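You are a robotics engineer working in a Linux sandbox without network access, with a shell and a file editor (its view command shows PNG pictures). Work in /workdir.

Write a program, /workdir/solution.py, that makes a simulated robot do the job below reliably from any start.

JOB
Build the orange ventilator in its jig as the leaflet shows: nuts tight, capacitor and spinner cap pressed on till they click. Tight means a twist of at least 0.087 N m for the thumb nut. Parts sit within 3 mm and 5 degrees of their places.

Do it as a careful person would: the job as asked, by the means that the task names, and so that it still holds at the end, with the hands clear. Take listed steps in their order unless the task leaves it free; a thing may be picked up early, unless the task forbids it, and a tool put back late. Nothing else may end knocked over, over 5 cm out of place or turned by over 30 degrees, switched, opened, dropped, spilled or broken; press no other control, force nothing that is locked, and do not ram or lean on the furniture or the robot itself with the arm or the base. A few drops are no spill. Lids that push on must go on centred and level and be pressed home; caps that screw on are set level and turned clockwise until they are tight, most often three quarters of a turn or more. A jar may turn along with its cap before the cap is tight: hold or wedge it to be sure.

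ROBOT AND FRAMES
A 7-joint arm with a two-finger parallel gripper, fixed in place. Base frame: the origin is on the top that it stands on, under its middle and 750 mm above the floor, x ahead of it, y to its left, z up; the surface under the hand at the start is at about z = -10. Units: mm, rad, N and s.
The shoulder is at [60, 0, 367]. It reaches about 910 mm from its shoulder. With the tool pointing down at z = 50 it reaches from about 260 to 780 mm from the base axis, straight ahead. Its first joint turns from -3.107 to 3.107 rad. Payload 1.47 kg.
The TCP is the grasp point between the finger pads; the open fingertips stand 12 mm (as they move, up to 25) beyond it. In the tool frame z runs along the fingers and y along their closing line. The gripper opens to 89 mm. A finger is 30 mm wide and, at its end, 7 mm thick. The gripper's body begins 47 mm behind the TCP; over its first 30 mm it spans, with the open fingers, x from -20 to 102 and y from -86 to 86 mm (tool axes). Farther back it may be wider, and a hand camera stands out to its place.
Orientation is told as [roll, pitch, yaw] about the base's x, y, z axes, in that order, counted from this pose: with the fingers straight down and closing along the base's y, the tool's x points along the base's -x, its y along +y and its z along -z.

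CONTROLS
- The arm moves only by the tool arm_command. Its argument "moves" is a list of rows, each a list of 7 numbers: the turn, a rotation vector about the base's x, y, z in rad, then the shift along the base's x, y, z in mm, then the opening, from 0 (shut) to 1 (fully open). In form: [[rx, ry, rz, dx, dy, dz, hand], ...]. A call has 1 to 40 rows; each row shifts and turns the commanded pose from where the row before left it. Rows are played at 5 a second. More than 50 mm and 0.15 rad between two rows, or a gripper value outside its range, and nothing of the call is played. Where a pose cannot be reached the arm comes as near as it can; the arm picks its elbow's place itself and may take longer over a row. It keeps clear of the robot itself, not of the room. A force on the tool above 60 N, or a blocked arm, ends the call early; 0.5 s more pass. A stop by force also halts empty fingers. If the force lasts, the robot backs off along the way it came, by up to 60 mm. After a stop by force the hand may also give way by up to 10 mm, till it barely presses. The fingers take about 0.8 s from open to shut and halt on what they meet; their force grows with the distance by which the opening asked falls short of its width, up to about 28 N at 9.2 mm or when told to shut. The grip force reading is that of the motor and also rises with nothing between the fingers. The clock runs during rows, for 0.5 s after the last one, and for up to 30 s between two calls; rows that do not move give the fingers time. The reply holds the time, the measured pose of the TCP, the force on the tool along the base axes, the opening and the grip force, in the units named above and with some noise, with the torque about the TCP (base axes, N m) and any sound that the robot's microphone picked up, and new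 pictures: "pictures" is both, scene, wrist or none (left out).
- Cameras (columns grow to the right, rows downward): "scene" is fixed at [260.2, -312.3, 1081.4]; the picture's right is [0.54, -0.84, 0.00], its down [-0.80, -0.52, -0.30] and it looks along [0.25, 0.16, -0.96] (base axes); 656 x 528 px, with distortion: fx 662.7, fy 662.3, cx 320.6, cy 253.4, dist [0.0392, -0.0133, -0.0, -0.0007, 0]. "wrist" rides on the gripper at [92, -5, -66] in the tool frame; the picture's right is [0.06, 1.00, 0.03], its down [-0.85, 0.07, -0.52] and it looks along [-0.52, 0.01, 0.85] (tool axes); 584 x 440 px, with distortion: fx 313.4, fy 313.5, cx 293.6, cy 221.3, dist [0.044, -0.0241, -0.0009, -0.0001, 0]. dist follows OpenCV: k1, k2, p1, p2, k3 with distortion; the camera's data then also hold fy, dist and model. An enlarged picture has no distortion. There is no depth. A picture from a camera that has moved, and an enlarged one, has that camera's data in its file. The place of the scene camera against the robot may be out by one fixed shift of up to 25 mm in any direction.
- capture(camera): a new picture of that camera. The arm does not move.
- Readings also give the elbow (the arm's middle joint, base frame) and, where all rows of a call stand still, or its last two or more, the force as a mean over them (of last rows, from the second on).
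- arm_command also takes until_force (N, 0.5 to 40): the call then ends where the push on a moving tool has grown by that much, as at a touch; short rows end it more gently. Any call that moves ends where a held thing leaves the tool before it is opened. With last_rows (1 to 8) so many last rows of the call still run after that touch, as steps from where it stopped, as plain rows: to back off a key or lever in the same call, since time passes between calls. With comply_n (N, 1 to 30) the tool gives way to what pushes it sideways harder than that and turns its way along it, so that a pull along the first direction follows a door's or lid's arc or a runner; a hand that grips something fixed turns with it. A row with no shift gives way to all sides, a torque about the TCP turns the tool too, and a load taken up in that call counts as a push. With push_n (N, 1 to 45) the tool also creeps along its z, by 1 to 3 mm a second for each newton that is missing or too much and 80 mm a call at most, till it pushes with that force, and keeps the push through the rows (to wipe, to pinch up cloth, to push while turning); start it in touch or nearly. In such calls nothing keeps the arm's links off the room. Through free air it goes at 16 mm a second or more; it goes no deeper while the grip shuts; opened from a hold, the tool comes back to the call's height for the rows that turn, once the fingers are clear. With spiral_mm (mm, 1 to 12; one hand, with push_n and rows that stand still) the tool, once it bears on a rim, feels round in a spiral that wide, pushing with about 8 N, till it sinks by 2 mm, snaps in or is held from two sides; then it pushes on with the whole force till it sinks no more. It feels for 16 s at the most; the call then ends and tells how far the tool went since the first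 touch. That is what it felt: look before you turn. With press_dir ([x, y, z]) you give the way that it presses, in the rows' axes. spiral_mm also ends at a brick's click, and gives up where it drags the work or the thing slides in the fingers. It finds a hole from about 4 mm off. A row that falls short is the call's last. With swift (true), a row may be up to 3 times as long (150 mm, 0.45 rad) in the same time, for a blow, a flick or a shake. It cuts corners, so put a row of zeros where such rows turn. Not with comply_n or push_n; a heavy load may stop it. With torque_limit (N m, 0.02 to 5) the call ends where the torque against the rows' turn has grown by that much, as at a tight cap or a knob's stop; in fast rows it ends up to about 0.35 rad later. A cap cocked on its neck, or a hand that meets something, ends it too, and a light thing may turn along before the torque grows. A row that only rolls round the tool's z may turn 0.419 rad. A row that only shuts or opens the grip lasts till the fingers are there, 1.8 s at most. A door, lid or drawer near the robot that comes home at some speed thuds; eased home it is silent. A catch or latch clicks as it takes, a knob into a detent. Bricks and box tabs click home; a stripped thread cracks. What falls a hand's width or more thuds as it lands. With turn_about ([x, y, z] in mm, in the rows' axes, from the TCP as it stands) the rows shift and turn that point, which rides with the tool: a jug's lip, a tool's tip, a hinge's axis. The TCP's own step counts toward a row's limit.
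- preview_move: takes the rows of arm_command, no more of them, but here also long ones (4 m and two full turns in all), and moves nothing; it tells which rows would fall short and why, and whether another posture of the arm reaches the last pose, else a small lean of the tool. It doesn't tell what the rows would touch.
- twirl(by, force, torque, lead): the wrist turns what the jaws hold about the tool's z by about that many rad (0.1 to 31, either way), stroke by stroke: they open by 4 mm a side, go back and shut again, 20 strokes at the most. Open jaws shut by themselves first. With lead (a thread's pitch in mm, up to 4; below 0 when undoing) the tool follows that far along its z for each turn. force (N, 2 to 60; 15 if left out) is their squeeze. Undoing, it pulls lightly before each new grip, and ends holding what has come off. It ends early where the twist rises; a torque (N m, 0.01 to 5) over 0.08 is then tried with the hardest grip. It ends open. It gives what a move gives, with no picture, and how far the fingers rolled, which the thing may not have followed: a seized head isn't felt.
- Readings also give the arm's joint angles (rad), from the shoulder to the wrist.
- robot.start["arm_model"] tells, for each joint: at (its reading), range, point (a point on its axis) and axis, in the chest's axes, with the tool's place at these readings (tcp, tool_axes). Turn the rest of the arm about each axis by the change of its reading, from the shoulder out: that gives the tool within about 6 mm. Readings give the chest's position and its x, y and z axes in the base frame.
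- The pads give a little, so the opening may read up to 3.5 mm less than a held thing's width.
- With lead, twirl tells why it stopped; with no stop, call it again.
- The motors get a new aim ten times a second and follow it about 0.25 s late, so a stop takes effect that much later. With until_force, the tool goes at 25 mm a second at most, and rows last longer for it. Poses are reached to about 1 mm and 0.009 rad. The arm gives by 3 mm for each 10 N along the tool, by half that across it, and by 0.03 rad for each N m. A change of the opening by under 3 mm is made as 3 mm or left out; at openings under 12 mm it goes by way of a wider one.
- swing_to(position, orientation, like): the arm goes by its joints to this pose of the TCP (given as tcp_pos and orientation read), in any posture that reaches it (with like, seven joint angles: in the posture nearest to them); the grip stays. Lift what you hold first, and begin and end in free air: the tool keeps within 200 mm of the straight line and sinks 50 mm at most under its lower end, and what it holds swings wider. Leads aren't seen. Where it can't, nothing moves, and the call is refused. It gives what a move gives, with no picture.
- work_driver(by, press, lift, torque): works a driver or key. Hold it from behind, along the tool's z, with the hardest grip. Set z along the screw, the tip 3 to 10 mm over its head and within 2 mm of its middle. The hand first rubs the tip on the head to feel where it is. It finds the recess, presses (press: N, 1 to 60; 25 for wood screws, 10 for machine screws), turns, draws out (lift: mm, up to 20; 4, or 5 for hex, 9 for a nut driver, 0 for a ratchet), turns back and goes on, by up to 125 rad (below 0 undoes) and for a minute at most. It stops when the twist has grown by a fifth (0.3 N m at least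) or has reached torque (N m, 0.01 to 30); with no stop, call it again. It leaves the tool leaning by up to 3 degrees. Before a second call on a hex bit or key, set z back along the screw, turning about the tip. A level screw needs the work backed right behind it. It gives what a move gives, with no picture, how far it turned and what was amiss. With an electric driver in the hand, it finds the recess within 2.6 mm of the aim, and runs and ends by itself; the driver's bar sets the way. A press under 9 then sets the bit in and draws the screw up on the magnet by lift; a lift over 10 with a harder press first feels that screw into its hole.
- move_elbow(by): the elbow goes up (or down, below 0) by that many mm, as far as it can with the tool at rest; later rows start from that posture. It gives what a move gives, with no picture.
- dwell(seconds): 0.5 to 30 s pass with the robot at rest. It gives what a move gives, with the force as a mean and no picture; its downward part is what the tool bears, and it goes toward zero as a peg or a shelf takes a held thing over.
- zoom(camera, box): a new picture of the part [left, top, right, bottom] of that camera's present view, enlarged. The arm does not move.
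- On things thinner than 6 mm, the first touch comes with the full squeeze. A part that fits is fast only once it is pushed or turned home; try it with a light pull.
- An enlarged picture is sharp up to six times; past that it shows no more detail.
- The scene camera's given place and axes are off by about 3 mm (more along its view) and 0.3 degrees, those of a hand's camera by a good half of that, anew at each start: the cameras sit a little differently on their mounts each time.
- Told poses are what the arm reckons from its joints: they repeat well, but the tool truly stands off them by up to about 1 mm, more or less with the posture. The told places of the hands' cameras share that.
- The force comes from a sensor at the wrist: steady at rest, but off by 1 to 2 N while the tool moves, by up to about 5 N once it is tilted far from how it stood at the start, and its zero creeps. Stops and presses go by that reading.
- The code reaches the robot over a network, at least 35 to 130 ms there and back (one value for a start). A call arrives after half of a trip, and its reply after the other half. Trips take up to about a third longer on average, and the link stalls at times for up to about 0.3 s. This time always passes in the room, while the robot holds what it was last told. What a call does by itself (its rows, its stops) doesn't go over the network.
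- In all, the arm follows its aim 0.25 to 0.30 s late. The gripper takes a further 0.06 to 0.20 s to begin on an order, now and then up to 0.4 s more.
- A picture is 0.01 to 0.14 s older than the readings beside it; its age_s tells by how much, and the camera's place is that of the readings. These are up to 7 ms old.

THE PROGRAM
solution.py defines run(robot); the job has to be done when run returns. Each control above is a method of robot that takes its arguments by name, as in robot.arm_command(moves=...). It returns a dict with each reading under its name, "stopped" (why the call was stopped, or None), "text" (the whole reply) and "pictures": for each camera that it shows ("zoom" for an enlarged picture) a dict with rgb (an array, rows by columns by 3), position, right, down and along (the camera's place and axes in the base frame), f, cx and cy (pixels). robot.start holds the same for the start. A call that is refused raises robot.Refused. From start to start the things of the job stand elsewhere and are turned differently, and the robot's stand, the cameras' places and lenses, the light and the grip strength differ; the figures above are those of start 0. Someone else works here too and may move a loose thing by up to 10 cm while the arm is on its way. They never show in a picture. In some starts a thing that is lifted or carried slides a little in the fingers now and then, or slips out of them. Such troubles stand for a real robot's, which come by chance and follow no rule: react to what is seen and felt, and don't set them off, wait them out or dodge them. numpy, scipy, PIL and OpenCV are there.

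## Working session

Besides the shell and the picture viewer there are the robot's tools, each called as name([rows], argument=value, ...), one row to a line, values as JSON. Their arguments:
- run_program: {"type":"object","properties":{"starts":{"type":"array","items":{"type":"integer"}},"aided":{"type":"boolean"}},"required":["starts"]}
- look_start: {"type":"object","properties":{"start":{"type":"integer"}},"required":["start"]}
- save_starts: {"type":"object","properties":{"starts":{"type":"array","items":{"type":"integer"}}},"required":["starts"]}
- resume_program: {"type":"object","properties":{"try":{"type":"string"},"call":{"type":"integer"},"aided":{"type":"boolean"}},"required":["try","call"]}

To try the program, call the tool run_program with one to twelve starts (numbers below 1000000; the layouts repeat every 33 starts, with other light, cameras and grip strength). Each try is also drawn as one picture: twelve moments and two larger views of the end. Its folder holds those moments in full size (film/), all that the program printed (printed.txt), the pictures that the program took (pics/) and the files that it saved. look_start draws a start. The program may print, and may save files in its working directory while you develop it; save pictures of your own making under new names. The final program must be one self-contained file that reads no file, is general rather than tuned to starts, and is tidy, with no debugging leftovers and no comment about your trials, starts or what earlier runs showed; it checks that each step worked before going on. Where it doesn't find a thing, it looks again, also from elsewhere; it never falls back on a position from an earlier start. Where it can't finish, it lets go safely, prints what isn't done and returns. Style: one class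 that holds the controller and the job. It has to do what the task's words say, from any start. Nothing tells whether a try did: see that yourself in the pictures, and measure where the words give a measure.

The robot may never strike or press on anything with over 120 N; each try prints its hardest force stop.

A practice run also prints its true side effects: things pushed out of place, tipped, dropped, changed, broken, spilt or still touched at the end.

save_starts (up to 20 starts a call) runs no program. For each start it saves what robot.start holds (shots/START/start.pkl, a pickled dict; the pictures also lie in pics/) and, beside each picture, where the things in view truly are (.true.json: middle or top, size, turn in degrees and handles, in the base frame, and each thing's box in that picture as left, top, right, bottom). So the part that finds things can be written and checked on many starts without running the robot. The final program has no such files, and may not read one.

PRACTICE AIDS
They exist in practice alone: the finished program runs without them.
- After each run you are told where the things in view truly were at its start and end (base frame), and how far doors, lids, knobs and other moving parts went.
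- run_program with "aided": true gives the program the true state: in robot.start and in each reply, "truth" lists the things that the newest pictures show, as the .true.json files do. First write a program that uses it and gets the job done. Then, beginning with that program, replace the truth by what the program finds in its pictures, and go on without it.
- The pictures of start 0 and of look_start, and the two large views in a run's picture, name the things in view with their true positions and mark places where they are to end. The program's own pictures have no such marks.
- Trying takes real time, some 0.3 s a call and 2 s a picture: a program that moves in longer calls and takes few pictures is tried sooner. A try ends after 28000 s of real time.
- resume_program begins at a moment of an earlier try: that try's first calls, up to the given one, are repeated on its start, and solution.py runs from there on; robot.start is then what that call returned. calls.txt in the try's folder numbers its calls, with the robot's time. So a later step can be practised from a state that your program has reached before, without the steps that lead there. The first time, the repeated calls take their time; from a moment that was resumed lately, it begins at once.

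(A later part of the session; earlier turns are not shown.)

```bash
cd /workdir && cat src/d_hand.py src/e_arm.py
```

```text
# ---------------------------------------------------------------- room for the hand

def hand_boxes(gap, closed):
    """The hand as boxes in the tool's frame: least corner, greatest corner, and the room that each wants."""
    tip, inner = tip_reach(closed), gap / 2
    boxes = [((-37, -50, -150), (37, 50, -75), 15), ((-25, -50, -75), (25, 50, -45), 10),
             ((-14, -min(inner + 49, 86), -85), (14, min(inner + 49, 86), -38), 12),
             ((-55, -16, -117), (-33, 16, -78), 15), ((20, -25, -110), (107, 18, -58), 15),
             ((-50, -50, -300), (50, 50, -150), 25)]
    for low, high, near, far in ((closed / 2 + 1, inner + 7, tip - 8, tip), (closed / 2 + 1, inner + 13, tip - 38, tip - 8),
                                 (inner, inner + 30, -40, tip - 38)):
        boxes += [((-15, low, near), (15, high, far), 6), ((-15, -high, near), (15, -low, far), 6)]
    return [np.array(column, float) for column in zip(*boxes)]


def crowding(obstacles, place, axes, gap, closed):
    """How badly the hand would be hemmed in at this pose: 0 with room all round, 1 or more at a touch."""
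    low, high, room = hand_boxes(gap, closed)
    local = (obstacles[np.linalg.norm(obstacles - place, axis=1) < 330] - place) @ axes
    if not len(local):
        return 0.0
    clear = np.maximum(low[:, None] - local, local - high[:, None]).max(-1).min(1)
    return float((np.maximum(1 - clear / room, 0) ** 2).sum())


# ---------------------------------------------------------------- grips and seats

def make_grip(offset, lean, width, tips, spot, pitch=None, past=None, cost=0.0):
    """A way to take a part.

    The camera stands `offset` round from the part's y. The lowest corner of the pads is `tips` over the table and
    `past` beyond the part's point `spot`. With `pitch` the grip only serves to set the part down elsewhere, tipped so.
    """
    if past is None:
        past = np.clip(2 / np.tan(abs(lean) + 1e-6), 3, 15)
    return SimpleNamespace(offset=offset, lean=lean, width=width, tips=tips, spot=spot, pitch=pitch, past=past, cost=cost)


def upright_grips(name, sure):
    """Grips on a standing part that it can be put in with."""
    part = KINDS[name]
    if name == "impeller":
        between_blades = ((-37, -0.65, 10.0, 3.5), (-32, -0.45, 12.0, 3.5), (-92, 0.45, 12.0, 3.5),
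                          (-40, 0.0, 13.0, 3.5), (-100, 0.0, 13.0, 26.5))
        return [make_grip(np.radians(offset + third), lean, part.width, tips, (0, 0, 0), past=past, cost=0.1 * (tips - 10))
                for offset, lean, tips, past in between_blades for third in (0, 120, 240)]
    if name == "capacitor":
        return [make_grip(offset, 0.0, part.width, part.tips, (5, 0, 0), cost=cost)
                for offset, cost in ((-QUARTER, 0.0), (QUARTER, 0.3))[:1 + sure]]
    return [make_grip(offset, lean, part.width, part.tips, (0, 0, 0), cost=0.3 * abs(lean))
            for offset in (SIDES[3::6] if name == "front shell" else SIDES)
            for lean in ((0.0, -0.25, -0.5, -0.7, 0.25, 0.45) if name == "rotor" else (0.0,))]


def tipping_grip(name, pose):
    """The leaning grip on a lying part that stands it up when the hand leans the other way."""
    part, pitch = KINDS[name], pitch_of(pose.axes)
    goal = -QUARTER if abs(pitch) > 2.4 else 0.0
    top = unit(pose.axes @ turn([0.0, -goal, 0.0]) @ UP * [1, 1, 0])
    offset, angle = bearing(-top) - bearing(pose.axes[:, 1]), abs(wrap(pitch - goal))
    if name == "rotor":
        shaft = 60 * pose.axes[2, 2] - (part.points @ pose.axes[2]).min()
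        return make_grip(offset, 0.7 - angle, part.width, max(shaft - 12, 2.0), (0, 0, 60), past=0.0)
    along, lean = part.points @ pose.axes.T @ top, 0.61 - angle
    reach = min(along.max(), along.min() + 1.5 + 30 * np.cos(lean))
    return make_grip(offset, lean, part.width, 1.5, reach * top @ pose.axes, goal, past=0.0)


def grips(name, pose, sure):
    """All ways to take a part in this pose; those that only carry it to a better place cost more."""
    part, pitch = KINDS[name], pitch_of(pose.axes)
    upright = abs(pitch) < 0.5
    ways = upright_grips(name, sure) if upright else [tipping_grip(name, pose)]
    if name == "capacitor":
        holds = [(offset, 33.8, 2.0) for offset in (-QUARTER, QUARTER)]
        holds += [(offset, 16.4 if abs(np.cos(pitch)) > 0.5 else 24.4, 2.0) for offset in (0, np.pi)]
    elif not upright:
        holds = [(offset, 2 * part.radius, part.radius / 3) for offset in (-QUARTER, QUARTER)]
    else:
        holds = [(offset, part.width, part.tips if part.radius > 20 else 1.5) for offset in SIDES]
    if upright and name in ("rotor", "impeller"):
        return ways
    stances = [(lean, None) for lean in (0.0, -0.25, -0.5, -0.75, 0.25, 0.45)] + [(0.0, 25.0), (0.12, 25.0)]
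    return ways + [make_grip(offset, lean, width, tips, part.middle * UP, pitch, past, 0.6 + 0.3 * abs(lean) + 0.1 * bool(past))
                   for offset, width, tips in holds for lean, past in stances]


def make_step(name, entry, home, mark, lift=0.0, place=(0.0, 0.0), force=5.0, yaws=(), drop=0.0, travel=0.0):
    """A step of the leaflet.

    The part's foot enters its seat at the height `entry` and comes to rest at `home`. It is let go `drop` over that,
    or is pressed or screwed down from there by `travel`. `mark` is the outline, `lift` over the table, by which the
    seat is sighted; `yaws` are the turns that fit.
    """
    return SimpleNamespace(name=name, entry=entry, home=home, mark=mark, lift=lift, place=place, force=force, yaws=yaws,
                           drop=drop, travel=travel)


PROBES = [(radius * heading(2.4 * k), 0.015 * radius * (0, 1, -1)[k % 3])
          for k, radius in enumerate([0.0, 0.0, *np.linspace(1.0, 2.8, 14)])]
STEPS = [make_step("capacitor", POCKET_TOP, 33.4, pocket_outline, place=(POCKET_OUT, 0.0), yaws=(0.0,), travel=1.2),
         make_step("bush", 26.1, 21.2, seat_outline, force=6.0),
         make_step("stator", 52.0, 28.3, jig_outline, force=10.0),
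         make_step("rotor", 62.0, 22.9, jig_outline, force=6.0),
         make_step("spacer", 142.0, 57.4, shaft_outline, 22.9, drop=12.5),
         make_step("bush", 142.0, 69.2, shaft_outline, 22.9),
         make_step("front shell", 142.0, 50.4, studs_outline, force=12.0, yaws=tuple(SIDES[3::6])),
         *[make_step(name, STUD_TOP, home, partial(thread_edges, stud=stud), place=stud[:2], force=3.5, travel=travel)
           for name, home, travel in (("grommet", 82.6, 0.0), ("nut", 98.2, 4.4)) for stud in stud_places()],
         make_step("impeller", 142.0, 111.4, shaft_outline, 22.9, force=6.0),
         make_step("cap", 142.0, 134.0, hub_outline, 111.4, travel=9.4)]


class Trouble(Exception):
    """A step went wrong; `final` tells that it is of no use to try it again."""

    def __init__(self, text, final=False):
        super().__init__(text)
        self.final = final


class Assembler:
    """Drives the robot through the job."""

    def __init__(self, robot):
        self.robot = robot
        self.model = robot.start["arm_model"]
        self.aim_axes, self.clicked = np.eye(3), False
        self.note(robot.start)
        self.opening = self.gap
        self.lens = make_view(robot.start["pictures"]["wrist"])
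        self.lens_place = (self.lens.eye - self.tcp) @ self.axes
        self.lens_axes = self.axes.T @ self.lens.axes
        self.mount_fix = np.zeros(6)
        self.table, self.scale = -6.0, 1.0
        self.jig = None
        self.things, self.clutter, self.built = [], np.zeros((0, 3)), []
        self.cells = self.bare = self.seen = self.table_tone = None
        self.loose = Counter({name: part.count for name, part in KINDS.items()})
        self.last_met = {}
        self.held = None

    # ------------------------------------------------------------ the arm

    def note(self, reply):
        self.reply = reply
        self.tcp = np.array(reply["tcp_pos"], float)
        self.axes = Rotation.from_euler("xyz", reply["orientation"]).as_matrix() @ TOOL_DOWN
        self.joints = np.array(reply["joint angles"], float)
        self.force = np.array(reply["wrist_force"], float)
        self.gap = float(reply["finger_gap"])
        self.clicked |= any(sound in reply["text"].partition("heard")[2] for sound in ("snap", "click"))
        self.aim = self.tcp
        if np.linalg.norm(turn_vector(self.axes @ self.aim_axes.T)) > 0.012:
            self.aim_axes = self.axes
        return reply

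    def forward(self, joints):
        """The tool's place and axes at these joint angles, and each joint's axis and a point on it."""
        turned, shift = np.eye(3), np.array(self.robot.start["chest position"], float)
        lines, points = [], []
        for axis, pivot, angle in zip(unit(np.array(self.model["axis"])), np.array(self.model["point"]),
                                      joints - self.model["at"]):
            lines.append(turned @ axis)
            points.append(turned @ pivot + shift)
            own = cv2.Rodrigues(axis * angle)[0]
            shift, turned = shift + turned @ (pivot - own @ pivot), turned @ own
        return (turned @ self.model["tcp"] + shift, turned @ np.array(self.model["tool_axes"]).T,
                np.array(lines), np.array(points))

    def posture(self, place, axes):
        """Joint angles for this pose with the elbow straight up; None where they come near a limit."""
        if place[2] > 200 and apart(place, SHOULDER) < 240:
            return None
        azimuth = bearing(place[:2] - SHOULDER)
        joints = np.array([azimuth, 0.4, 0.0, 1.9, 0.0, 0.9, wrap(azimuth - side_of(axes))])
        free = [0, 1, 3, 4, 5, 6]
        for _ in range(40):
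            at, now, lines, points = self.forward(joints)
            error = np.r_[(place - at) / 300, cv2.Rodrigues(axes @ now.T)[0].ravel()]
            if np.linalg.norm(error) < 5e-4:
                low, high = np.array(self.model["range"]).T
                inside = (joints > low + 0.05).all() and (joints < high - 0.05).all()
                return joints if inside and joints[3] > 0.55 and abs(joints[4]) < (1.6 if joints[5] > 0.25 else 0.6) else None
            slopes = np.vstack([np.cross(lines, at - points).T / 300, lines.T])[:, free]
            step = slopes.T @ np.linalg.solve(slopes @ slopes.T + 1e-3 * np.eye(6), error)
            joints[free] += step * min(1.0, 0.4 / np.abs(step).max())
        return None

    def play(self, rows, **options):
        for first in range(0, len(rows), 40):
            self.note(self.robot.arm_command(moves=np.array(rows[first:first + 40], float).tolist(), **options))
            if self.held and self.gap < self.held.gap - 4:
                self.last_met[self.held.name] = point(self.tcp, self.table)
                name, self.held = self.held.name, None
                raise Trouble(f"the {name} slipped out of the fingers")
            if self.reply["stopped"]:
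                break
        return self.reply["stopped"]

    def rows_to(self, place, axes, step=45.0):
        shift, twist = place - self.aim, turn_vector(axes @ self.aim_axes.T)
        count = int(max(1, np.ceil(np.linalg.norm(shift) / step), np.ceil(np.linalg.norm(twist) / 0.14)))
        self.aim, self.aim_axes = np.array(place, float), axes
        return [[*twist / count, *shift / count, self.opening / FULL_GAP]] * count

    def still(self, count):
        return [[0, 0, 0, 0, 0, 0, self.opening / FULL_GAP]] * count

    def move(self, place=None, axes=None, step=45.0, rest=1, **options):
        """A straight move; tells why it was stopped, if it was."""
        rows = self.rows_to(self.tcp if place is None else place, self.aim_axes if axes is None else axes, step)
        return self.play(rows + self.still(0 if options else rest), **options)

    def way_across(self, place, axes):
        """Poses on the way to this one, round the robot's base, with the wrist turning within its range."""
        start, first, last = self.aim, side_of(self.aim_axes), side_of(axes)
        from_azimuth, to_azimuth = bearing(start[:2] - SHOULDER), bearing(place[:2] - SHOULDER)
        first = from_azimuth - self.joints[6] + wrap(first - from_azimuth + self.joints[6])
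        last = to_azimuth + wrap(last - to_azimuth)
        leans = [turn_vector(tool_axes(side).T @ a) for side, a in ((first, self.aim_axes), (last, axes))]
        nearest = min(300.0, apart(start, SHOULDER), apart(place, SHOULDER))
        count = int(np.ceil(max(np.linalg.norm(place - start) / 42, abs(last - first) / 0.14,
                                np.linalg.norm(leans[1] - leans[0]) / 0.1, 1)))
        for share in np.arange(1, count + 1) / count:
            at = start + (place - start) * share
            out = at[:2] - SHOULDER
            at[:2] = SHOULDER + unit(out) * max(np.linalg.norm(out), nearest)
            yield at, tool_axes(first + (last - first) * share) @ turn(leans[0] + (leans[1] - leans[0]) * share)

    def within_reach(self, place, axes):
        """The nearest place at this height that the tool reaches with these axes."""
        outward = heading(bearing(place[:2] - SHOULDER))
        for shift in (0, -15, 15, -30, 30, -50, 50, -80, 80, -120, 120, 160):
            if self.posture(place + shift * outward, axes) is not None:
                return place + shift * outward
        return place

    def raised(self, poses):
        """The poses, lifted till the hand and its load pass over all that stands on the table."""
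        places = np.array([place for place, _ in poses])
        heights = np.full(len(poses), BLIND_HEIGHT)
        if len(self.clutter):
            points, relief = self.obstacles(), np.zeros(self.bare.shape)
            np.maximum.at(relief, self.cell_of(points), points[:, 2] - self.table)
            tallest = max((KINDS[name].height for name in +self.loose), default=0) * self.scale
            relief = np.maximum(ndimage.maximum_filter(relief, 31), tallest)
            low, high, _ = hand_boxes(max(self.gap, self.opening), min(self.gap, self.opening))
            load = [placed(self.held, KINDS[self.held.name].points)] if self.held else []
            body = np.vstack([block(least, most, 25) for least, most in zip(low, high)] + load)
            heights = np.array([(relief[self.cell_of(place + body @ axes.T)] - body @ axes[2]).max() for place, axes in poses])
            along = np.r_[0, np.cumsum(np.linalg.norm(np.diff(places[:, :2], axis=0), axis=1) + 10)]
            heights = (np.minimum(heights + 15, TOP_HEIGHT) - 0.7 * np.abs(along - along[:, None])).max(1)
        places[:, 2] = np.maximum(places[:, 2], self.table + heights)
        return [(self.within_reach(place, axes), axes) for place, (_, axes) in zip(places, poses)]

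    def follow(self, poses):
        stopped = self.play([row for at, axes in poses for row in self.rows_to(at, axes, 49.0)])
        if stopped or np.linalg.norm(self.tcp - poses[-1][0]) > 10:
            raise Trouble("the arm did not get where it was sent")

    def raise_elbow(self):
        """Takes the elbow back to straight up where it has drifted aside."""
        joints = self.posture(self.aim, self.aim_axes)
        if abs(self.joints[2]) > 0.3 and joints is not None:
            stray = np.linalg.norm(self.forward((joints + self.joints) / 2)[0] - self.forward(joints)[0])
            if stray > 10:
                self.move(self.aim + min(stray, 60) * UP)
            angles = Rotation.from_matrix(self.aim_axes @ TOOL_DOWN).as_euler("xyz")
            try:
                self.note(self.robot.swing_to(position=self.aim.tolist(), orientation=angles.tolist(), like=joints.tolist()))
            except self.robot.Refused:
                self.note(self.robot.move_elbow(by=150))

    def travel(self, place, axes):
        """Goes to a pose over the top of all that stands on the table."""
        place = np.array(place, float)
        if np.linalg.norm(place - self.aim) > 25 or np.linalg.norm(turn_vector(axes @ self.aim_axes.T)) > 0.15:
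            way = self.raised(self.raised([(self.aim, self.aim_axes), *self.way_across(place, axes)]))
            if np.linalg.norm(way[0][0] - self.aim) > 3:
                self.follow(way[:1])
            self.follow(way[1:])
            self.raise_elbow()
        self.follow([(place, axes), (place, axes)])

    def roomiest(self, poses, gap, closed, extra=0.0, but=None):
        """Which of these tool poses is within reach and leaves the hand most room, and how hemmed in it is there."""
        obstacles = np.vstack([self.obstacles(but), TRUNK + self.table * UP])
        costs = extra + np.array([crowding(obstacles, place, axes, gap, closed)
                                  + 0.01 * wrap(side_of(axes) - bearing(place[:2] - SHOULDER)) ** 2 for place, axes in poses])
        for index in np.argsort(costs):
            place, axes = poses[index]
            if all(self.posture(place + rise * UP, axes) is not None for rise in (0, 70)):
                return index, costs[index]
        return None, np.inf

    # ------------------------------------------------------------ the cameras

    def picture(self, camera="wrist"):
        view = make_view(self.robot.capture(camera=camera)["pictures"][camera])
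        return remount(view, self.mount_fix) if camera == "wrist" else view

    def wrist_view(self):
        """The wrist camera where it is now, without a new picture."""
        view = SimpleNamespace(**vars(self.lens))
        view.eye, view.axes = self.tcp + self.axes @ self.lens_place, self.axes @ self.lens_axes
        return remount(view, self.mount_fix)

    def close_up(self, points, margin):
        """An enlarged wrist picture that takes in these points and a margin about them."""
        view, points = self.wrist_view(), np.atleast_2d(points)
        pixels = project(view, points)
        pad = margin * view.focal[0] / max(((points - view.eye) @ view.axes[:, 2]).min(), 50.0)
        size = np.array(view.rgb.shape[1::-1])
        low, high = np.clip(pixels.min(0) - pad, 0, size - 20), np.clip(pixels.max(0) + pad, 20, size)
        box = [int(v) for v in (*low, *np.maximum(high, low + 20))]
        return remount(make_view(self.robot.zoom(camera="wrist", box=box)["pictures"]["zoom"]), self.mount_fix)

    def look_down(self, target, height, side):
        """Takes the wrist camera over the target, looking straight down, as near to `side` as can be reached."""
        for pull in (0, 60, -60, 120, -120, 200):
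            eye = point(target[:2] - pull * unit(target[:2] - SHOULDER), self.table + height)
            for offset in sorted(np.arange(-3.0, 3.1, 0.25), key=abs):
                down = -heading(side + offset)
                axes = np.array([np.cross(down, -UP), down, -UP]).T @ self.lens_axes.T
                place = eye - axes @ self.lens_place
                if self.posture(place, axes) is not None:
                    return self.travel(place, axes)
        raise Trouble("no view from above can be reached")

    def look_at(self, target, distance, side):
        """Puts the target in the middle of the wrist camera's picture, with the fingers down."""
        axes = tool_axes(side)
        self.travel(target - axes @ (self.lens_axes[:, 2] * distance + self.lens_place), axes)

    # ------------------------------------------------------------ the jig

    def sight_jig(self, guess):
        """Looks down on a place; the jig's pose and the picture of it if it is there."""
        self.look_down(guess, 330, bearing(guess[:2] - SHOULDER) + 1.6)
        for place in jig_sightings(self.picture(), self.table + 34)[:2]:
            view = self.close_up(place, 80)
            for centre in jig_sightings(view, self.table + 34)[:1]:
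                seat = sweep(view, seat_outline, make_pose(point(centre, self.table)), 10)
                seat = fit([view], seat_outline, seat, freedom(across=2, up=3, scale=0.03), (5, 3, 2))
                pose = make_pose(seat.place, pocket_bearing(view, seat.place, self.table)[0])
                pose = fit([view], jig_outline, pose, freedom(across=2, up=5, yaw=0.03, scale=0.03), (12, 9, 6, 4, 3, 2))
                if pose.match > 0.55:
                    return pose, view
        return None, None

    def find_jig(self):
        """Finds the jig, and from views all round it the kit's scale, the table and the camera's true mount."""
        guesses = jig_sightings(make_view(self.robot.start["pictures"]["scene"]), 25)[:2]
        guesses += [point(SHOULDER, 0) + 470 * heading(azimuth) for azimuth in (-0.2, 0.5, -0.9, 0.15, -0.55, -1.3)]
        for guess in guesses:
            pose, top = self.sight_jig(guess)
            if pose is not None:
                break
        else:
            raise Trouble("the jig was not found")
        azimuth, views = bearing(pose.place[:2] - SHOULDER), [top]
        for side, distance, aside in ((2.5, 230, 0), (1.1, 300, 60), (-1.1, 300, -60), (-2.5, 230, 0)):
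            self.look_at(pose.place + 60 * UP + aside * heading(azimuth + side + np.pi / 2), distance, azimuth + side)
            views.append(self.close_up(np.vstack([placed(pose, stud_places() + STUD_TOP * UP), pose.place + 20 * UP]), 14))
        self.jig = fit(views, jig_outline, pose, freedom(across=3, up=5, yaw=0.03, scale=0.03),
                       (10, 9, 7, 5, 4, 3, 2, 2), search=12, mount=np.array([2, 2, 2, 0.003, 0.003, 0.003]))
        if self.jig.match < 0.5:
            raise Trouble("the views of the jig do not agree")
        self.mount_fix, self.table, self.scale = self.jig.fix, self.jig.place[2], self.jig.scale
```

```bash
cd /workdir && cat src/d_find.py src/f_scan.py
```

```text
# ---------------------------------------------------------------- finding things

# The half widths of the patch that a part covers on the table, and how far its middle may lie from the patch's.
PATCHES = {"grommet": (2, 11, 7), "spacer": (2, 13, 9), "nut": (2, 14, 7), "bush": (2, 16, 9), "cap": (2, 20, 12),
           "capacitor": (2, 22, 15), "rotor": (7, 30, 15), "stator": (22, 56, 18), "front shell": (30, 56, 18),
           "impeller": (19, 42, 70)}


def jig_sightings(view, level):
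    """Places where a red bowl stands on a warm-coloured plate, the likeliest first."""
    step = 2.0
    grid = level_grid([400, -100, level], 700, step)
    pixels = project(view, grid)
    tone, seen = sample(tones(view), pixels), in_frame(view, pixels)
    red, warm = np.clip((tone[..., 1] - 0.3) / 0.25, 0, 1) * seen, (tone[..., 1] > 0.05) * seen

    def band(image, inner, outer):
        return (disc_mean(image, outer / step) * outer ** 2
                - disc_mean(image, inner / step) * inner ** 2) / (outer ** 2 - inner ** 2)

    bowl = band(red, 17, 46)
    score = (bowl - 0.5 * disc_mean(red, 11 / step) + 0.5 * band(warm, 48, 60) - 0.5 * band(warm, 95, 130)
             - 0.5 * band(red, 50, 58)) * (bowl > 0.5)
    found = []
    while score.max() > 0.2 and len(found) < 3:
        place = grid[np.unravel_index(score.argmax(), score.shape)]
        found.append(place)
        score[np.linalg.norm(grid - place, axis=-1) < 70] = 0
    return found


def pocket_bearing(view, centre, table):
    """The way from the jig's axis to the dark walls of the capacitor's pocket, and how dark they are."""
    corners = [point((POCKET_OUT + a * 10, b * 18.8), POCKET_TOP - 2) for a, b in ((-1, -1), (1, -1), (1, 1), (-1, 1))]
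    walls = np.vstack([line(a, b, 12)[:, :3] for a, b in zip(corners, corners[1:] + corners[:1])])
    floor = point((POCKET_OUT, 0), POCKET_FLOOR) + (walls - walls.mean(0)) * 0.5
    angles = np.radians(np.arange(0.0, 360.0, 1.0))
    poses = [make_pose(point(centre, table), angle) for angle in angles]
    wall_tone, floor_tone = (sample(tones(view), project(view, np.array([placed(p, part) for p in poses])))
                             for part in (walls, floor))
    score = np.minimum(floor_tone[..., 1], 0.8).mean(1) + (floor_tone - wall_tone)[..., :2].sum(-1).mean(1)
    return angles[score.argmax()], float(score.max())


def finger_mask(view, tcp, axes, gap):
    """The pixels of a wrist picture that the fingers cover."""
    mask = np.zeros(view.rgb.shape[:2], np.uint8)
    low, high, _ = hand_boxes(gap, gap)
    for least, most in zip(low[-6:], high[-6:]):
        corners = block(least - 4, most + 4, 500) @ axes.T + tcp
        cv2.fillConvexPoly(mask, cv2.convexHull(np.int32(np.clip(project(view, corners), -3000, 3000))), 1)
    return mask > 0


def bare_table(view, typical, hidden):
    """The pixels that show the table's own top, in light or in shadow."""
    tone = tones(view)
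    ground = np.broadcast_to(np.float32(typical), tone.shape)
    for dark, tolerance, sigma in ((1.0, 0.16, 40), (0.8, 0.11, 20), (0.7, 0.10, 10)):
        light, red, blue = np.moveaxis(tone - ground, -1, 0)
        like = (np.hypot(red, blue) < tolerance) & (light > -dark) & (light < 0.6 * dark) & ~hidden
        like = ndimage.binary_erosion(like, np.ones((3, 3))).astype(np.float32)
        weight = cv2.GaussianBlur(like, (0, 0), sigma)[..., None]
        ground = (cv2.GaussianBlur(tone * like[..., None], (0, 0), sigma) + 0.01 * ground) / (weight + 0.01)
    light, red, blue = np.moveaxis(tone - ground, -1, 0)
    bare = (np.hypot(red, blue) < 0.11) & (light > -0.7) & (light < 0.35) & ~hidden
    labels, _ = ndimage.label(ndimage.binary_erosion(bare))
    sizes = np.bincount(labels.ravel())
    return ndimage.binary_dilation((labels > 0) & (sizes[labels] > 0.15 * sizes[1:].max(initial=0)))


def lumps(covered):
    """The cells of a map in the middle of its covered patches, widest first, and each one's half width."""
    depth = ndimage.gaussian_filter(ndimage.distance_transform_edt(covered), 0.8) * MAP_STEP
    labels, count = ndimage.label((depth >= ndimage.maximum_filter(depth, 7)) & (depth > 2.8), np.ones((3, 3)))
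    cells = np.round(ndimage.center_of_mass(labels > 0, labels, range(1, count + 1))).astype(int)
    return sorted(((depth[tuple(cell)], tuple(cell)) for cell in cells), reverse=True)


def coloured_like(name, view, pose, table_tone):
    """Whether the picture has this part's colour where the part would be."""
    part = KINDS[name]
    inside = placed(pose, 0.85 * part.points + 0.15 * part.middle * UP)
    tone = sample(tones(view), project(view, inside))
    light, red, blue = np.percentile(tone[:, 0], 75) - table_tone[0], np.median(tone[:, 1]), np.percentile(tone[:, 2], 25)
    neutral = abs(red) < 0.3 and blue > -0.38
    return {"bush": red > 0.05 and blue < -0.35, "nut": red < 0.5 and blue < -0.2, "grommet": neutral and light < -0.2,
            "rotor": neutral and light < 0.6, "stator": red < 0.6 and blue < -0.25, "front shell": red > 0.6,
            "impeller": red < -0.25 and blue > -0.05}.get(name, neutral and light > 0.05)


def attitudes(name, tumbled):
    """The yaws and pitches in which a part is looked for; `tumbled` adds those after a fall."""
    def all_round(pitches, period, count):
        return [(period * k / count, pitch) for pitch in pitches for k in range(count)]

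    if name == "capacitor":
        return all_round((-QUARTER, 0.0), np.pi, 18)
    if name == "rotor":
        return [(0.0, 0.0)] + all_round(ROTOR_PITCHES, 2 * np.pi, 72)
    if name in ("front shell", "impeller"):
        return all_round((0.0,), QUARTER if name == "front shell" else 2 * np.pi / 3, 24)
    if name == "cap" and tumbled:
        return [(0.0, 0.0), (0.0, np.pi)] + all_round((QUARTER,), 2 * np.pi, 24)
    return [(0.0, 0.0)] + (all_round((QUARTER,), 2 * np.pi, 24) if tumbled else [])


def recognise(view, name, middle, scale, tumbled, search):
    """The pose near this point of the table in which the part best explains the view."""
    part, poses = KINDS[name], []
    for yaw, pitch in attitudes(name, tumbled):
        pose = resting(name, middle, scale, yaw, pitch)
        seen = placed(pose, part.middle * UP)
        pose.place += point(on_level(view, project(view, middle + 6 * UP), seen[2]) - seen, 0)
        poses.append(sweep(view, part.outline, pose, search))
    rough = max(poses, key=lambda pose: pose.match + 0.05 * pose.axes[2, 2])
    pose = fit([view], part.outline, rough, freedom(across=2, yaw=0.05, scale=0.01), (5, 3, 2))
    pose.match = (pose.match + rough.match) / 2
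    return pose


def read_label(view, pose):
    """The capacitor's pose with x through its label and z toward the bold line, and whether the print was seen."""
    def reversed_about(pose, axis):
        flipped = SimpleNamespace(**vars(pose))
        flipped.axes = pose.axes @ turn(np.pi * np.eye(3)[axis])
        flipped.place = pose.place + pose.scale * 12.2 * (pose.axes - flipped.axes)[:, 2]
        return flipped

    facing = unit(view.eye - pose.place) @ pose.axes[:, 0]
    if abs(facing) < 0.35:
        return pose, False
    pose = pose if facing > 0 else reversed_about(pose, 2)
    y, z = np.meshgrid(np.linspace(-13, 13, 105), np.linspace(21.5, 2.9, 76))
    light = sample(tones(view), project(view, placed(pose, np.stack([0 * y + 8.2, y, z], -1))))[..., 0].copy()
    ink = cv2.morphologyEx(light, cv2.MORPH_BLACKHAT, np.ones((13, 13), np.uint8))
    upper, lower = ink[:38].mean(), ink[38:].mean()
    if max(upper, lower) < 0.07:
        return reversed_about(pose, 2), False
    return (pose if upper > lower else reversed_about(pose, 0)), True


def make_thing(name, pose, sure=True):
    """A part on the table; `sure` tells whether it is known which way round it lies."""
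    return SimpleNamespace(name=name, pose=pose, points=placed(pose, KINDS[name].points), sure=sure, missed=False, failed=[])

    # ------------------------------------------------------------ the table

    def cell_of(self, places):
        """Rows and columns of the map at these places."""
        steps = (self.cells[[1, 0], [0, 1]] - self.cells[0, 0]) / MAP_STEP ** 2
        cells = np.clip(np.round((places - self.cells[0, 0]) @ steps.T).astype(int), 0, len(self.cells) - 1)
        return cells[..., 0], cells[..., 1]

    def shade(self, view, points, margin):
        """The cells of the map that these points cover, as seen in the view."""
        mask = np.zeros(self.bare.shape, np.float32)
        mask[self.cell_of(view.eye + (points - view.eye) * (view.eye[2] - self.cells[0, 0, 2]) / (view.eye[2] - points[:, 2:]))] = 1
        return disc_mean(mask, margin / MAP_STEP) > 1e-3

    def scan(self, target, height=400.0, turned=0.0, tumbled=()):
        """Looks down on the table about this place, and brings the map and the list of things up to date."""
        self.opening = FULL_GAP
        self.look_down(target, height, bearing(-self.jig.axes[:, 0]) + turned)
        view = self.picture()
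        hidden = finger_mask(view, self.tcp, self.axes, self.gap)
        pixels = project(view, self.cells)
        seen = in_frame(view, pixels, 3) & (sample(np.uint8(hidden), pixels) == 0)
        if self.table_tone is None:
            local = (self.cells - self.jig.place) @ self.jig.axes
            about = seen & (local[..., 0] > -100) & (np.abs(np.linalg.norm(local, axis=-1) - 170) < 70)
            self.table_tone = np.median(sample(tones(view), pixels)[about], 0)
        bare = seen & (sample(np.float32(bare_table(view, self.table_tone, hidden)), pixels) > 0.5)
        self.doubt(view, bare)
        known = ~seen | self.shade(view, np.vstack(self.built + [thing.points for thing in self.things]), 5)
        for size, cell in lumps(~bare):
            place = self.cells[cell]
            if not known[cell] and size < 56 and apart(place, view.eye) < 0.85 * height and apart(place, SHOULDER) < 880:
                thing = self.identify(point(place, self.table), size, tumbled)
                self.things.append(thing)
                known |= self.shade(view, thing.points, 5)
        parts = self.shade(view, np.vstack(self.built + [thing.points for thing in self.things if thing.name]), 9)
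        self.seen |= seen
        self.bare |= bare | (seen & parts)
        self.clutter = self.clutter_points()

    def doubt(self, view, bare):
        """Where bare table shows in place of a thing, forgets it, or ranks it last if it is a part."""
        for thing in self.things:
            body = ndimage.binary_erosion(self.shade(view, thing.points, 4), iterations=3)
            thing.missed = body.any() and bare[body].mean() > 0.5
        self.things = [thing for thing in self.things if thing.name or not thing.missed]

    def identify(self, middle, size, tumbled):
        """The part that makes a patch of this half width on the table; a thing without a name if it is none."""
        view, found = self.close_up(middle, 110 if size > 18 else 80), []
        for name, (least, most, search) in PATCHES.items():
            if self.loose[name] and least < size < most:
                pose = recognise(view, name, middle, self.scale, name in tumbled, search)
                pose.match -= 0.0 if coloured_like(name, view, pose, self.table_tone) else 0.15
                if pose.match > 0.64:
                    found.append(make_thing(name, pose))
        if not found:
            return SimpleNamespace(name=None, points=middle + column(size, 0, min(45, 3 * size)))
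        thing = max(found, key=lambda thing: thing.pose.match)
        if thing.name == "capacitor":
            thing = make_thing(thing.name, *read_label(view, thing.pose))
        twins = [other for other in self.things if other.name in (None, thing.name)
                 and apart(other.points.mean(0), thing.points.mean(0)) < KINDS[thing.name].radius]
        self.things = [other for other in self.things if not any(other is twin for twin in twins)]
        return max([thing] + [twin for twin in twins if twin.name], key=lambda thing: thing.pose.match)

    def clutter_points(self):
        """Points on what covers the table besides the parts; a large thing behind the jig rises like the leaflet."""
        covered, (rows, columns) = ~self.bare, np.indices(self.bare.shape)
        large = cv2.morphologyEx(np.uint8(covered), cv2.MORPH_OPEN, np.ones((65, 65), np.uint8)) > 0
        front = np.minimum.accumulate(np.where(covered, len(covered) - 1, columns)[:, ::-1], axis=1)[:, ::-1]
        depth = (front - columns) * MAP_STEP
        rising = large & (front < len(covered) / 2) & self.seen[rows, front - 8] & (depth < 280)
        heights = np.where(rising, np.minimum(2 * depth, 280), 45 * (self.seen & ndimage.binary_opening(covered)))
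        heights, cells = ndimage.maximum_filter(heights, 2)[::3, ::3], self.cells[::3, ::3] - 6 * UP
        lowest = ndimage.minimum_filter(heights, 3)
        walls = [cells[(lowest < z - 12) & (z < heights)] + z * UP for z in range(13, 280, 9)]
        return np.vstack(walls + [cells[heights > 0] + heights[heights > 0, None] * UP, STAND])

    def obstacles(self, but=None):
        """Points on all that the hand has to keep clear of."""
        return np.vstack([self.clutter] + self.built + [thing.points for thing in self.things if thing is not but])

    def named(self, name):
        return [thing for thing in self.things if thing.name == name]

    def survey(self):
        """Maps the table round the jig and finds the parts on it."""
        self.cells = self.jig.place + level_grid(6 * UP, MAP_HALF, MAP_STEP) @ self.jig.axes.T
        self.bare, self.seen = np.zeros((2, *self.cells.shape[:2]), bool)
        self.built = [placed(self.jig, JIG_POINTS)]
        for aside in (0, 300, -300):
            self.scan(placed(self.jig, (40, aside, 0)), 480)
        if not self.named("rotor"):
            self.search("rotor")

    def search(self, name):
        """Looks for a part from more and more places, first where it was last met."""
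        places = [(150, 0), (0, 200), (0, -200), (220, 250), (220, -250), (-60, 0), (-60, 400), (-60, -400), (380, 0)]
        views = [(placed(self.jig, point(xy, 0)), turned) for turned in (1.2, -1.2) for xy in places]
        if name in self.last_met:
            views = [(self.last_met[name], 0.0), (self.last_met[name], 2.0)] + views
        for target, turned in views:
            self.things = [thing for thing in self.things if thing.name or apart(thing.points[0], target) > 260]
            self.scan(target, 400, turned, tumbled=(name,))
            if self.named(name):
                return
        raise Trouble(f"no {name} was found", final=True)

    def free_spots(self, radius):
        """Places well within reach with the most room round them, the best first."""
        covered = ~self.bare
        covered[self.cell_of(self.obstacles())] = True
        room = ndimage.distance_transform_edt(~covered) * MAP_STEP
        reach = np.linalg.norm(self.cells[..., :2] - SHOULDER, axis=-1)
        merit = (np.minimum(room, radius + 110) - np.maximum(np.abs(reach - 450) - 90, 0)
                 - 0.04 * np.linalg.norm(self.cells - self.tcp, axis=-1))
        merit[(room < radius + 20) | (np.abs(reach - 470) > 190)] = -np.inf
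        spots = []
        while len(spots) < 6 and merit.max() > -np.inf:
            spots.append(point(self.cells[np.unravel_index(merit.argmax(), merit.shape)], self.table))
            merit[np.linalg.norm(self.cells - spots[-1], axis=-1) < 60] = -np.inf
        return spots

    def feel_table(self):
        """Touches the table with the fingertips, which puts its height and the camera's mount right."""
        poses = [(spot + tip_reach(20) * UP, tool_axes(side)) for spot in self.free_spots(20)[:2] for side in SIDES[::3]]
        place, axes = poses[self.roomiest(poses, 20, 20)[0]]
        self.opening = 20.0
        self.travel(place + 14 * UP, axes)
        if not self.move(place - 8 * UP, step=1.5, until_force=2.5):
            raise Trouble("the table was not felt")
        error = self.tcp[2] - tip_reach(self.gap) - self.table
        self.mount_fix[:3] -= error * self.lens_axes[2]
        self.table += error
        for pose in [self.jig] + [thing.pose for thing in self.things if thing.name]:
            pose.place[2] += error
```

```bash
cd /workdir && cat src/g_handle.py src/h_job.py
```

```text
    # ------------------------------------------------------------ taking parts

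    def grasp_pose(self, pose, way):
        """The tool's pose for this grip on a part in this pose."""
        side, low = bearing(pose.axes[:, 1]) + way.offset, 1 if way.lean >= 0 else -1
        axes = tool_axes(side, way.lean)
        corner = point(placed(pose, way.spot), self.table + way.tips * self.scale) + low * way.past * heading(side)
        return corner - 15 * low * axes[:, 0] - tip_reach(way.width * self.scale) * axes[:, 2], axes

    def best_grip(self, thing):
        """The grip on this part that is within reach, leaves most room and needs least handling, and its cost."""
        best, least = None, np.inf
        ways = grips(thing.name, thing.pose, thing.sure)
        for width in {way.width for way in ways}:
            alike = [way for way in ways if way.width == width]
            extra = np.array([way.cost + 0.5 * sum(np.exp(-abs(wrap(way.offset - bad.offset)) - abs(way.lean - bad.lean))
                                                   for bad in thing.failed) for way in alike])
            index, cost = self.roomiest([self.grasp_pose(thing.pose, way) for way in alike],
                                        min(FULL_GAP, width * self.scale + 12), width * self.scale, extra, thing)
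            if cost < least:
                best, least = alike[index], cost
        return best, least

    def view_of(self, outline, pose, margin):
        return self.close_up(placed(pose, outline((self.wrist_view().eye - pose.place) @ pose.axes / pose.scale)[:, :3]), margin)

    def measure(self, thing):
        """Finds a part's pose anew from close by; tells whether it lies as it was thought to."""
        part, was = KINDS[thing.name], thing.pose
        view = self.view_of(part.outline, was, 14)
        pose = fit([view], part.outline, was, freedom(across=3, yaw=0.1, scale=0.02), search=10)
        if pose.match < 0.45:
            self.things = [other for other in self.things if other is not thing]
            raise Trouble(f"the {thing.name} is not where it was")
        if not thing.sure:
            pose, thing.sure = read_label(view, pose)
        pose.match = max(pose.match, was.match)
        thing.pose, thing.points, thing.missed = pose, placed(pose, part.points), False
        return apart(pose.place, was.place) < 6 and np.linalg.norm(turn_vector(pose.axes @ was.axes.T)) < 0.3

    def grip(self, opening):
        self.opening = opening
        self.play(self.still(1))

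    def lower(self, place, force, step=5.0):
        """Goes down to the place slowly, taking out what the tool stands aside; tells whether it met something."""
        return self.play(self.rows_to(point(place, self.tcp[2] - 1), self.aim_axes) + self.rows_to(place, self.aim_axes, step),
                         until_force=force)

    def take(self, thing):
        """Picks a part up off the table; gives the grip that it is held by."""
        part = KINDS[thing.name]
        for _ in range(3):
            way = self.best_grip(thing)[0]
            if way is None:
                raise Trouble(f"the {thing.name} is out of reach")
            width, rise = way.width * self.scale, (thing.points[:, 2].max() - self.table - way.tips + 8) * UP
            place, axes = self.grasp_pose(thing.pose, way)
            self.opening = min(FULL_GAP, width + 40)
            self.travel(place + rise + 30 * UP, axes)
            if self.measure(thing):
                break
        else:
            raise Trouble(f"the {thing.name} was not made out")
        thing.failed.append(way)
        place, axes = self.grasp_pose(thing.pose, way)
        self.opening = min(FULL_GAP, width + 12)
        self.move(place + rise, axes, rest=2)
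        if self.lower(place, 4.0) and self.tcp[2] > place[2] + 2.5:
            raise Trouble(f"the fingers met something over the {thing.name}")
        self.grip(0.0)
        if not width - 4.5 < self.gap < width + 2:
            raise Trouble(f"the fingers did not close on the {thing.name}")
        pose = fit([self.view_of(part.outline, thing.pose, 6)], part.outline, thing.pose, freedom(across=1, yaw=0.03, scale=0.01))
        self.things = [other for other in self.things if other is not thing]
        self.held = SimpleNamespace(name=thing.name, gap=self.gap, pitch=pitch_of(pose.axes), up=self.axes[2])
        self.hold(pose)
        self.move(self.aim + 15 * UP, step=8.0, rest=0)
        return way

    # ------------------------------------------------------------ a part in the hand

    def hold(self, pose):
        """Notes the held part's pose in the tool's frame."""
        self.held.place, self.held.axes = (pose.place - self.tcp) @ self.axes, self.axes.T @ pose.axes
        self.held.scale = pose.scale

    def held_pose(self):
        held = self.held
        return SimpleNamespace(place=self.tcp + self.axes @ held.place, axes=self.axes @ held.axes, scale=held.scale, match=0.0)

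    def tool_for(self, pose):
        """The tool's pose that gives the held part this pose."""
        axes = pose.axes @ self.held.axes.T
        return pose.place - axes @ self.held.place, axes

    def check_load(self):
        """Looks how far the part has slid down or swung round in the fingers."""
        part, pose = KINDS[self.held.name], self.held_pose()
        view, (x, y, z) = self.view_of(part.outline, pose, 10), self.axes.T
        swing, pinch = y * (0.03 if part.height > 20 else 0.005), self.tcp + (tip_reach(self.gap) - 4) * z
        slips = [np.r_[shift, 0, 0, 0, 0] for shift in (0.3 * x, 0.2 * y, 3 * UP, 3 * self.axes @ self.held.up)]
        slips += [np.r_[np.cross(swing, pose.place - pinch), swing, 0], *freedom(scale=0.02)]
        near = fit([view], part.outline, pose, slips, (7, 5, 3, 2))
        far = fit([view], part.outline, pose, slips, (14, 10, 7, 5, 3, 2), search=8)
        seen = far if far.match > near.match + 0.1 else near
        if seen.match > 0.3:
            self.hold(seen)

    def let_go(self, rise=25.0):
        gap, self.held = self.held.gap, None
        self.grip(min(FULL_GAP, gap + 8))
        self.move(self.aim + rise * UP, step=10.0, rest=0)

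    def set_down(self, pitch):
        """Puts the held part on a free spot of the table, tipped by this much, where it is easy to take again."""
        name, best, least = self.held.name, None, np.inf
        yaw = bearing(self.held_pose().axes[:, 1]) - QUARTER
        for spot in self.free_spots(KINDS[name].radius)[:3]:
            poses = [resting(name, spot, self.held.scale, yaw + turned, pitch) for turned in SIDES[::2]]
            extra = 0.02 * np.abs(wrap(SIDES[::2]))
            if name in ("rotor", "capacitor") or abs(pitch) > 0.5:
                extra += [min(self.best_grip(make_thing(name, pose))[1], 9) for pose in poses]
            index, cost = self.roomiest([self.tool_for(pose) for pose in poses], self.gap + 8, self.gap, extra)
            if cost < least - 0.1:
                best, least = poses[index], cost
        if best is None:
            raise Trouble(f"there is no room to put the {name} down", final=True)
        place, axes = self.tool_for(best)
        self.travel(place + 18 * UP, axes)
        self.check_load()
        place, axes = self.tool_for(best)
        self.move(place + 12 * UP, axes)
        self.lower(place - 5 * UP, 2.5, step=2.5)
        best.match, self.last_met[name] = 1.5, best.place
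        self.things.append(make_thing(name, best, sure=name != "capacitor"))
        self.let_go()

    def likeliest(self, name):
        """The part of this kind to go for: one that was just handled, else the most clearly seen."""
        if not self.named(name):
            self.search(name)
        return max(self.named(name), key=lambda thing: thing.pose.match - 0.3 * thing.missed - 0.2 * len(thing.failed))

    def fetch(self, name):
        """Takes a part of this kind in a grip that it can be put in with, after standing it up or moving it if need be."""
        self.last_met[name] = self.likeliest(name).pose.place
        self.scan(self.last_met[name], 360, tumbled=(name,))
        for _ in range(6):
            way = self.take(self.likeliest(name))
            if way.pitch is None:
                return
            self.set_down(way.pitch)
        raise Trouble(f"the {name} could not be taken as it has to be")

    # ------------------------------------------------------------ putting parts in

    def foot_height(self):
        return (self.held_pose().place[2] - self.table) / self.scale

    def seated(self, step, height, yaw=0.0):
        """The pose of a part at this height over its seat, turned so against the jig."""
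        return make_pose(placed(self.jig, point(step.place, height)), bearing(self.jig.axes[:, 0]) + yaw, self.scale)

    def sight_seat(self, step):
        """Puts the jig's pose right by what shows of the seat from here; the shell has some play in the jig."""
        mark = shifted(self.jig, np.r_[step.lift * self.scale * UP, 0, 0, 0, 0])
        play = freedom(across=1.5, yaw=0.015 if step.mark is studs_outline else 0.0)
        seen = fit([self.view_of(step.mark, mark, 6)], step.mark, mark, play, (7, 5, 3, 2), search=3)
        if seen.match > 0.33:
            self.jig.place, self.jig.axes = self.jig.place + seen.place - mark.place, seen.axes

    def put(self, step):
        """Lowers the held part into its seat, trying round about where it lands on a rim; gives its turn against the jig."""
        yaws = step.yaws or SIDES + bearing(self.held_pose().axes[:, 1]) - QUARTER - side_of(self.axes)
        end = step.home + step.drop
        index = self.roomiest([self.tool_for(self.seated(step, end, yaw)) for yaw in yaws], self.gap + 8, self.gap)[0]
        if index is None:
            raise Trouble(f"the {step.name} cannot be put in with this grip")
        yaw = yaws[index]
        self.travel(*self.tool_for(self.seated(step, step.entry + 18, yaw)))
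        self.check_load()
        self.sight_seat(step)
        self.move(*self.tool_for(self.seated(step, step.entry + 4, yaw)), step=10, rest=2)
        for k, (aside, turned) in enumerate(PROBES):
            place, axes = self.tool_for(self.seated(step, end - (0 if step.drop else 5), yaw + turned))
            if k:
                self.move(self.aim + 4 * UP, axes, rest=0)
            self.lower(place + aside, step.force, step=2.5)
            if k == 1 and self.foot_height() > end + 2.3:
                self.check_load()
            if self.foot_height() < end + 2.3:
                return yaw
        self.move(self.aim + (step.entry + 18 - self.foot_height()) * self.scale * UP, step=8)
        raise Trouble(f"the {step.name} does not go into its seat")

    # ------------------------------------------------------------ nuts and snap fits

    def twirl(self, by, **options):
        self.note(self.robot.twirl(by=by, force=15, lead=0.7 * np.sign(by), **options))
        self.opening = self.gap
        return abs(self.reply["fingers rolled"])

    def tighten(self, step):
        """Runs the nut in the fingers down its stud till it is tight; takes it off again if it binds too soon."""
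        middle, nut, rolled = self.held_pose().place, self.held, 0.0
        self.held = None
        if apart(middle, self.tcp) > 1.0:
            self.grip(nut.gap + 8)
            self.move(point(middle, self.tcp[2]))
        while rolled < 75:
            rolled += self.twirl(31, torque=NUT_TORQUE)
            if self.reply["stopped"]:
                break
        if rolled > 20 and "rose to the torque" in self.reply["text"]:
            self.move(self.aim + 25 * UP, step=10.0, rest=0)
            return
        self.twirl(-min(rolled + 3, 31))
        self.grip(0.0)
        self.held = nut
        raise Trouble("a nut does not run down its stud")

    def push(self, slant):
        """Presses harder and harder till it clicks or something gives way; `slant` is the level force for each newton down."""
        start, aim, rest = self.tcp, self.tcp, self.force
        bending = 0.55 * heading(bearing(start[:2] - SHOULDER))
        for _ in range(20):
            force = self.force - rest
            if self.clicked or force[2] > PRESS_FORCE or apart(self.tcp, start) > 2.5 or start[2] - self.tcp[2] > 12:
                break
            shift = 2 * (1.5 * slant - bending - UP) + 0.4 * point(force + force[2] * slant, 0)
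            aim = self.tcp if self.move(self.aim + shift, rest=2) else aim + shift
        self.aim = aim
        self.play(self.rows_to(start, self.aim_axes, 8.0) + self.rows_to(start + 10 * UP, self.aim_axes) + self.still(1))

    def press(self, step):
        """Presses a part home with the shut fingertips.

        The pocket overhangs the shell, which stands loose in the jig and would tip: there the push slants toward the axis.
        """
        outward = self.jig.axes @ point(step.place, 0) / POCKET_OUT
        top = self.seated(step, step.home + KINDS[step.name].height).place + tip_reach(0) * UP + 2 * outward
        self.move(point(self.tcp, top[2] + 10))
        self.grip(0.0)
        for slant in (0.36, 0.46, 0.28, 0.55, 0.4):
            if not self.clicked:
                self.move(top + 10 * UP, tool_axes(side_of(self.aim_axes)), rest=2)
                self.lower(top - 6 * UP, 2.0, step=2.0)
                self.push(-slant * outward)
        if not self.clicked:
            raise Trouble(f"the {step.name} does not click", final=True)

    # ------------------------------------------------------------ the job

    def do(self, step):
        self.fetch(step.name)
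        self.clicked = False
        yaw = self.put(step)
        if step.name == "nut":
            self.tighten(step)
        else:
            self.let_go()
            if step.travel:
                self.press(step)
        self.loose[step.name] -= 1
        self.built.append(placed(self.seated(step, step.home - step.travel, yaw), KINDS[step.name].points))

    def recover(self):
        """Frees the hand after a step went wrong."""
        self.move(self.aim + 30 * UP, step=10)
        self.raise_elbow()
        if self.held:
            self.set_down(self.held.pitch)

    def attempt(self, action, *arguments, tries=6):
        for count in range(1, tries + 1):
            try:
                if count > 1:
                    self.recover()
                return action(*arguments)
            except Trouble as trouble:
                if trouble.final or count == tries:
                    raise
                print(f"Trying again: {trouble}.")

    def withdraw(self):
        """Leaves the hand empty and well clear of the work."""
        self.recover()
        self.move(point(self.tcp, max(self.tcp[2], self.table + BLIND_HEIGHT)))
        self.grip(FULL_GAP)

    def build(self):
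        left = list(STEPS)
        try:
            for action in (self.find_jig, self.survey, self.feel_table):
                self.attempt(action)
            while left:
                self.attempt(self.do, left[0])
                left.pop(0)
            print("The ventilator is built.")
        except (Trouble, self.robot.Refused) as trouble:
            print(f"Stopped: {trouble}. Not done: {', '.join(step.name for step in left)}.")
        try:
            self.attempt(self.withdraw, tries=2)
        except (Trouble, self.robot.Refused) as trouble:
            print(f"The hand is not clear: {trouble}.")


def run(robot):
    Assembler(robot).build()
```

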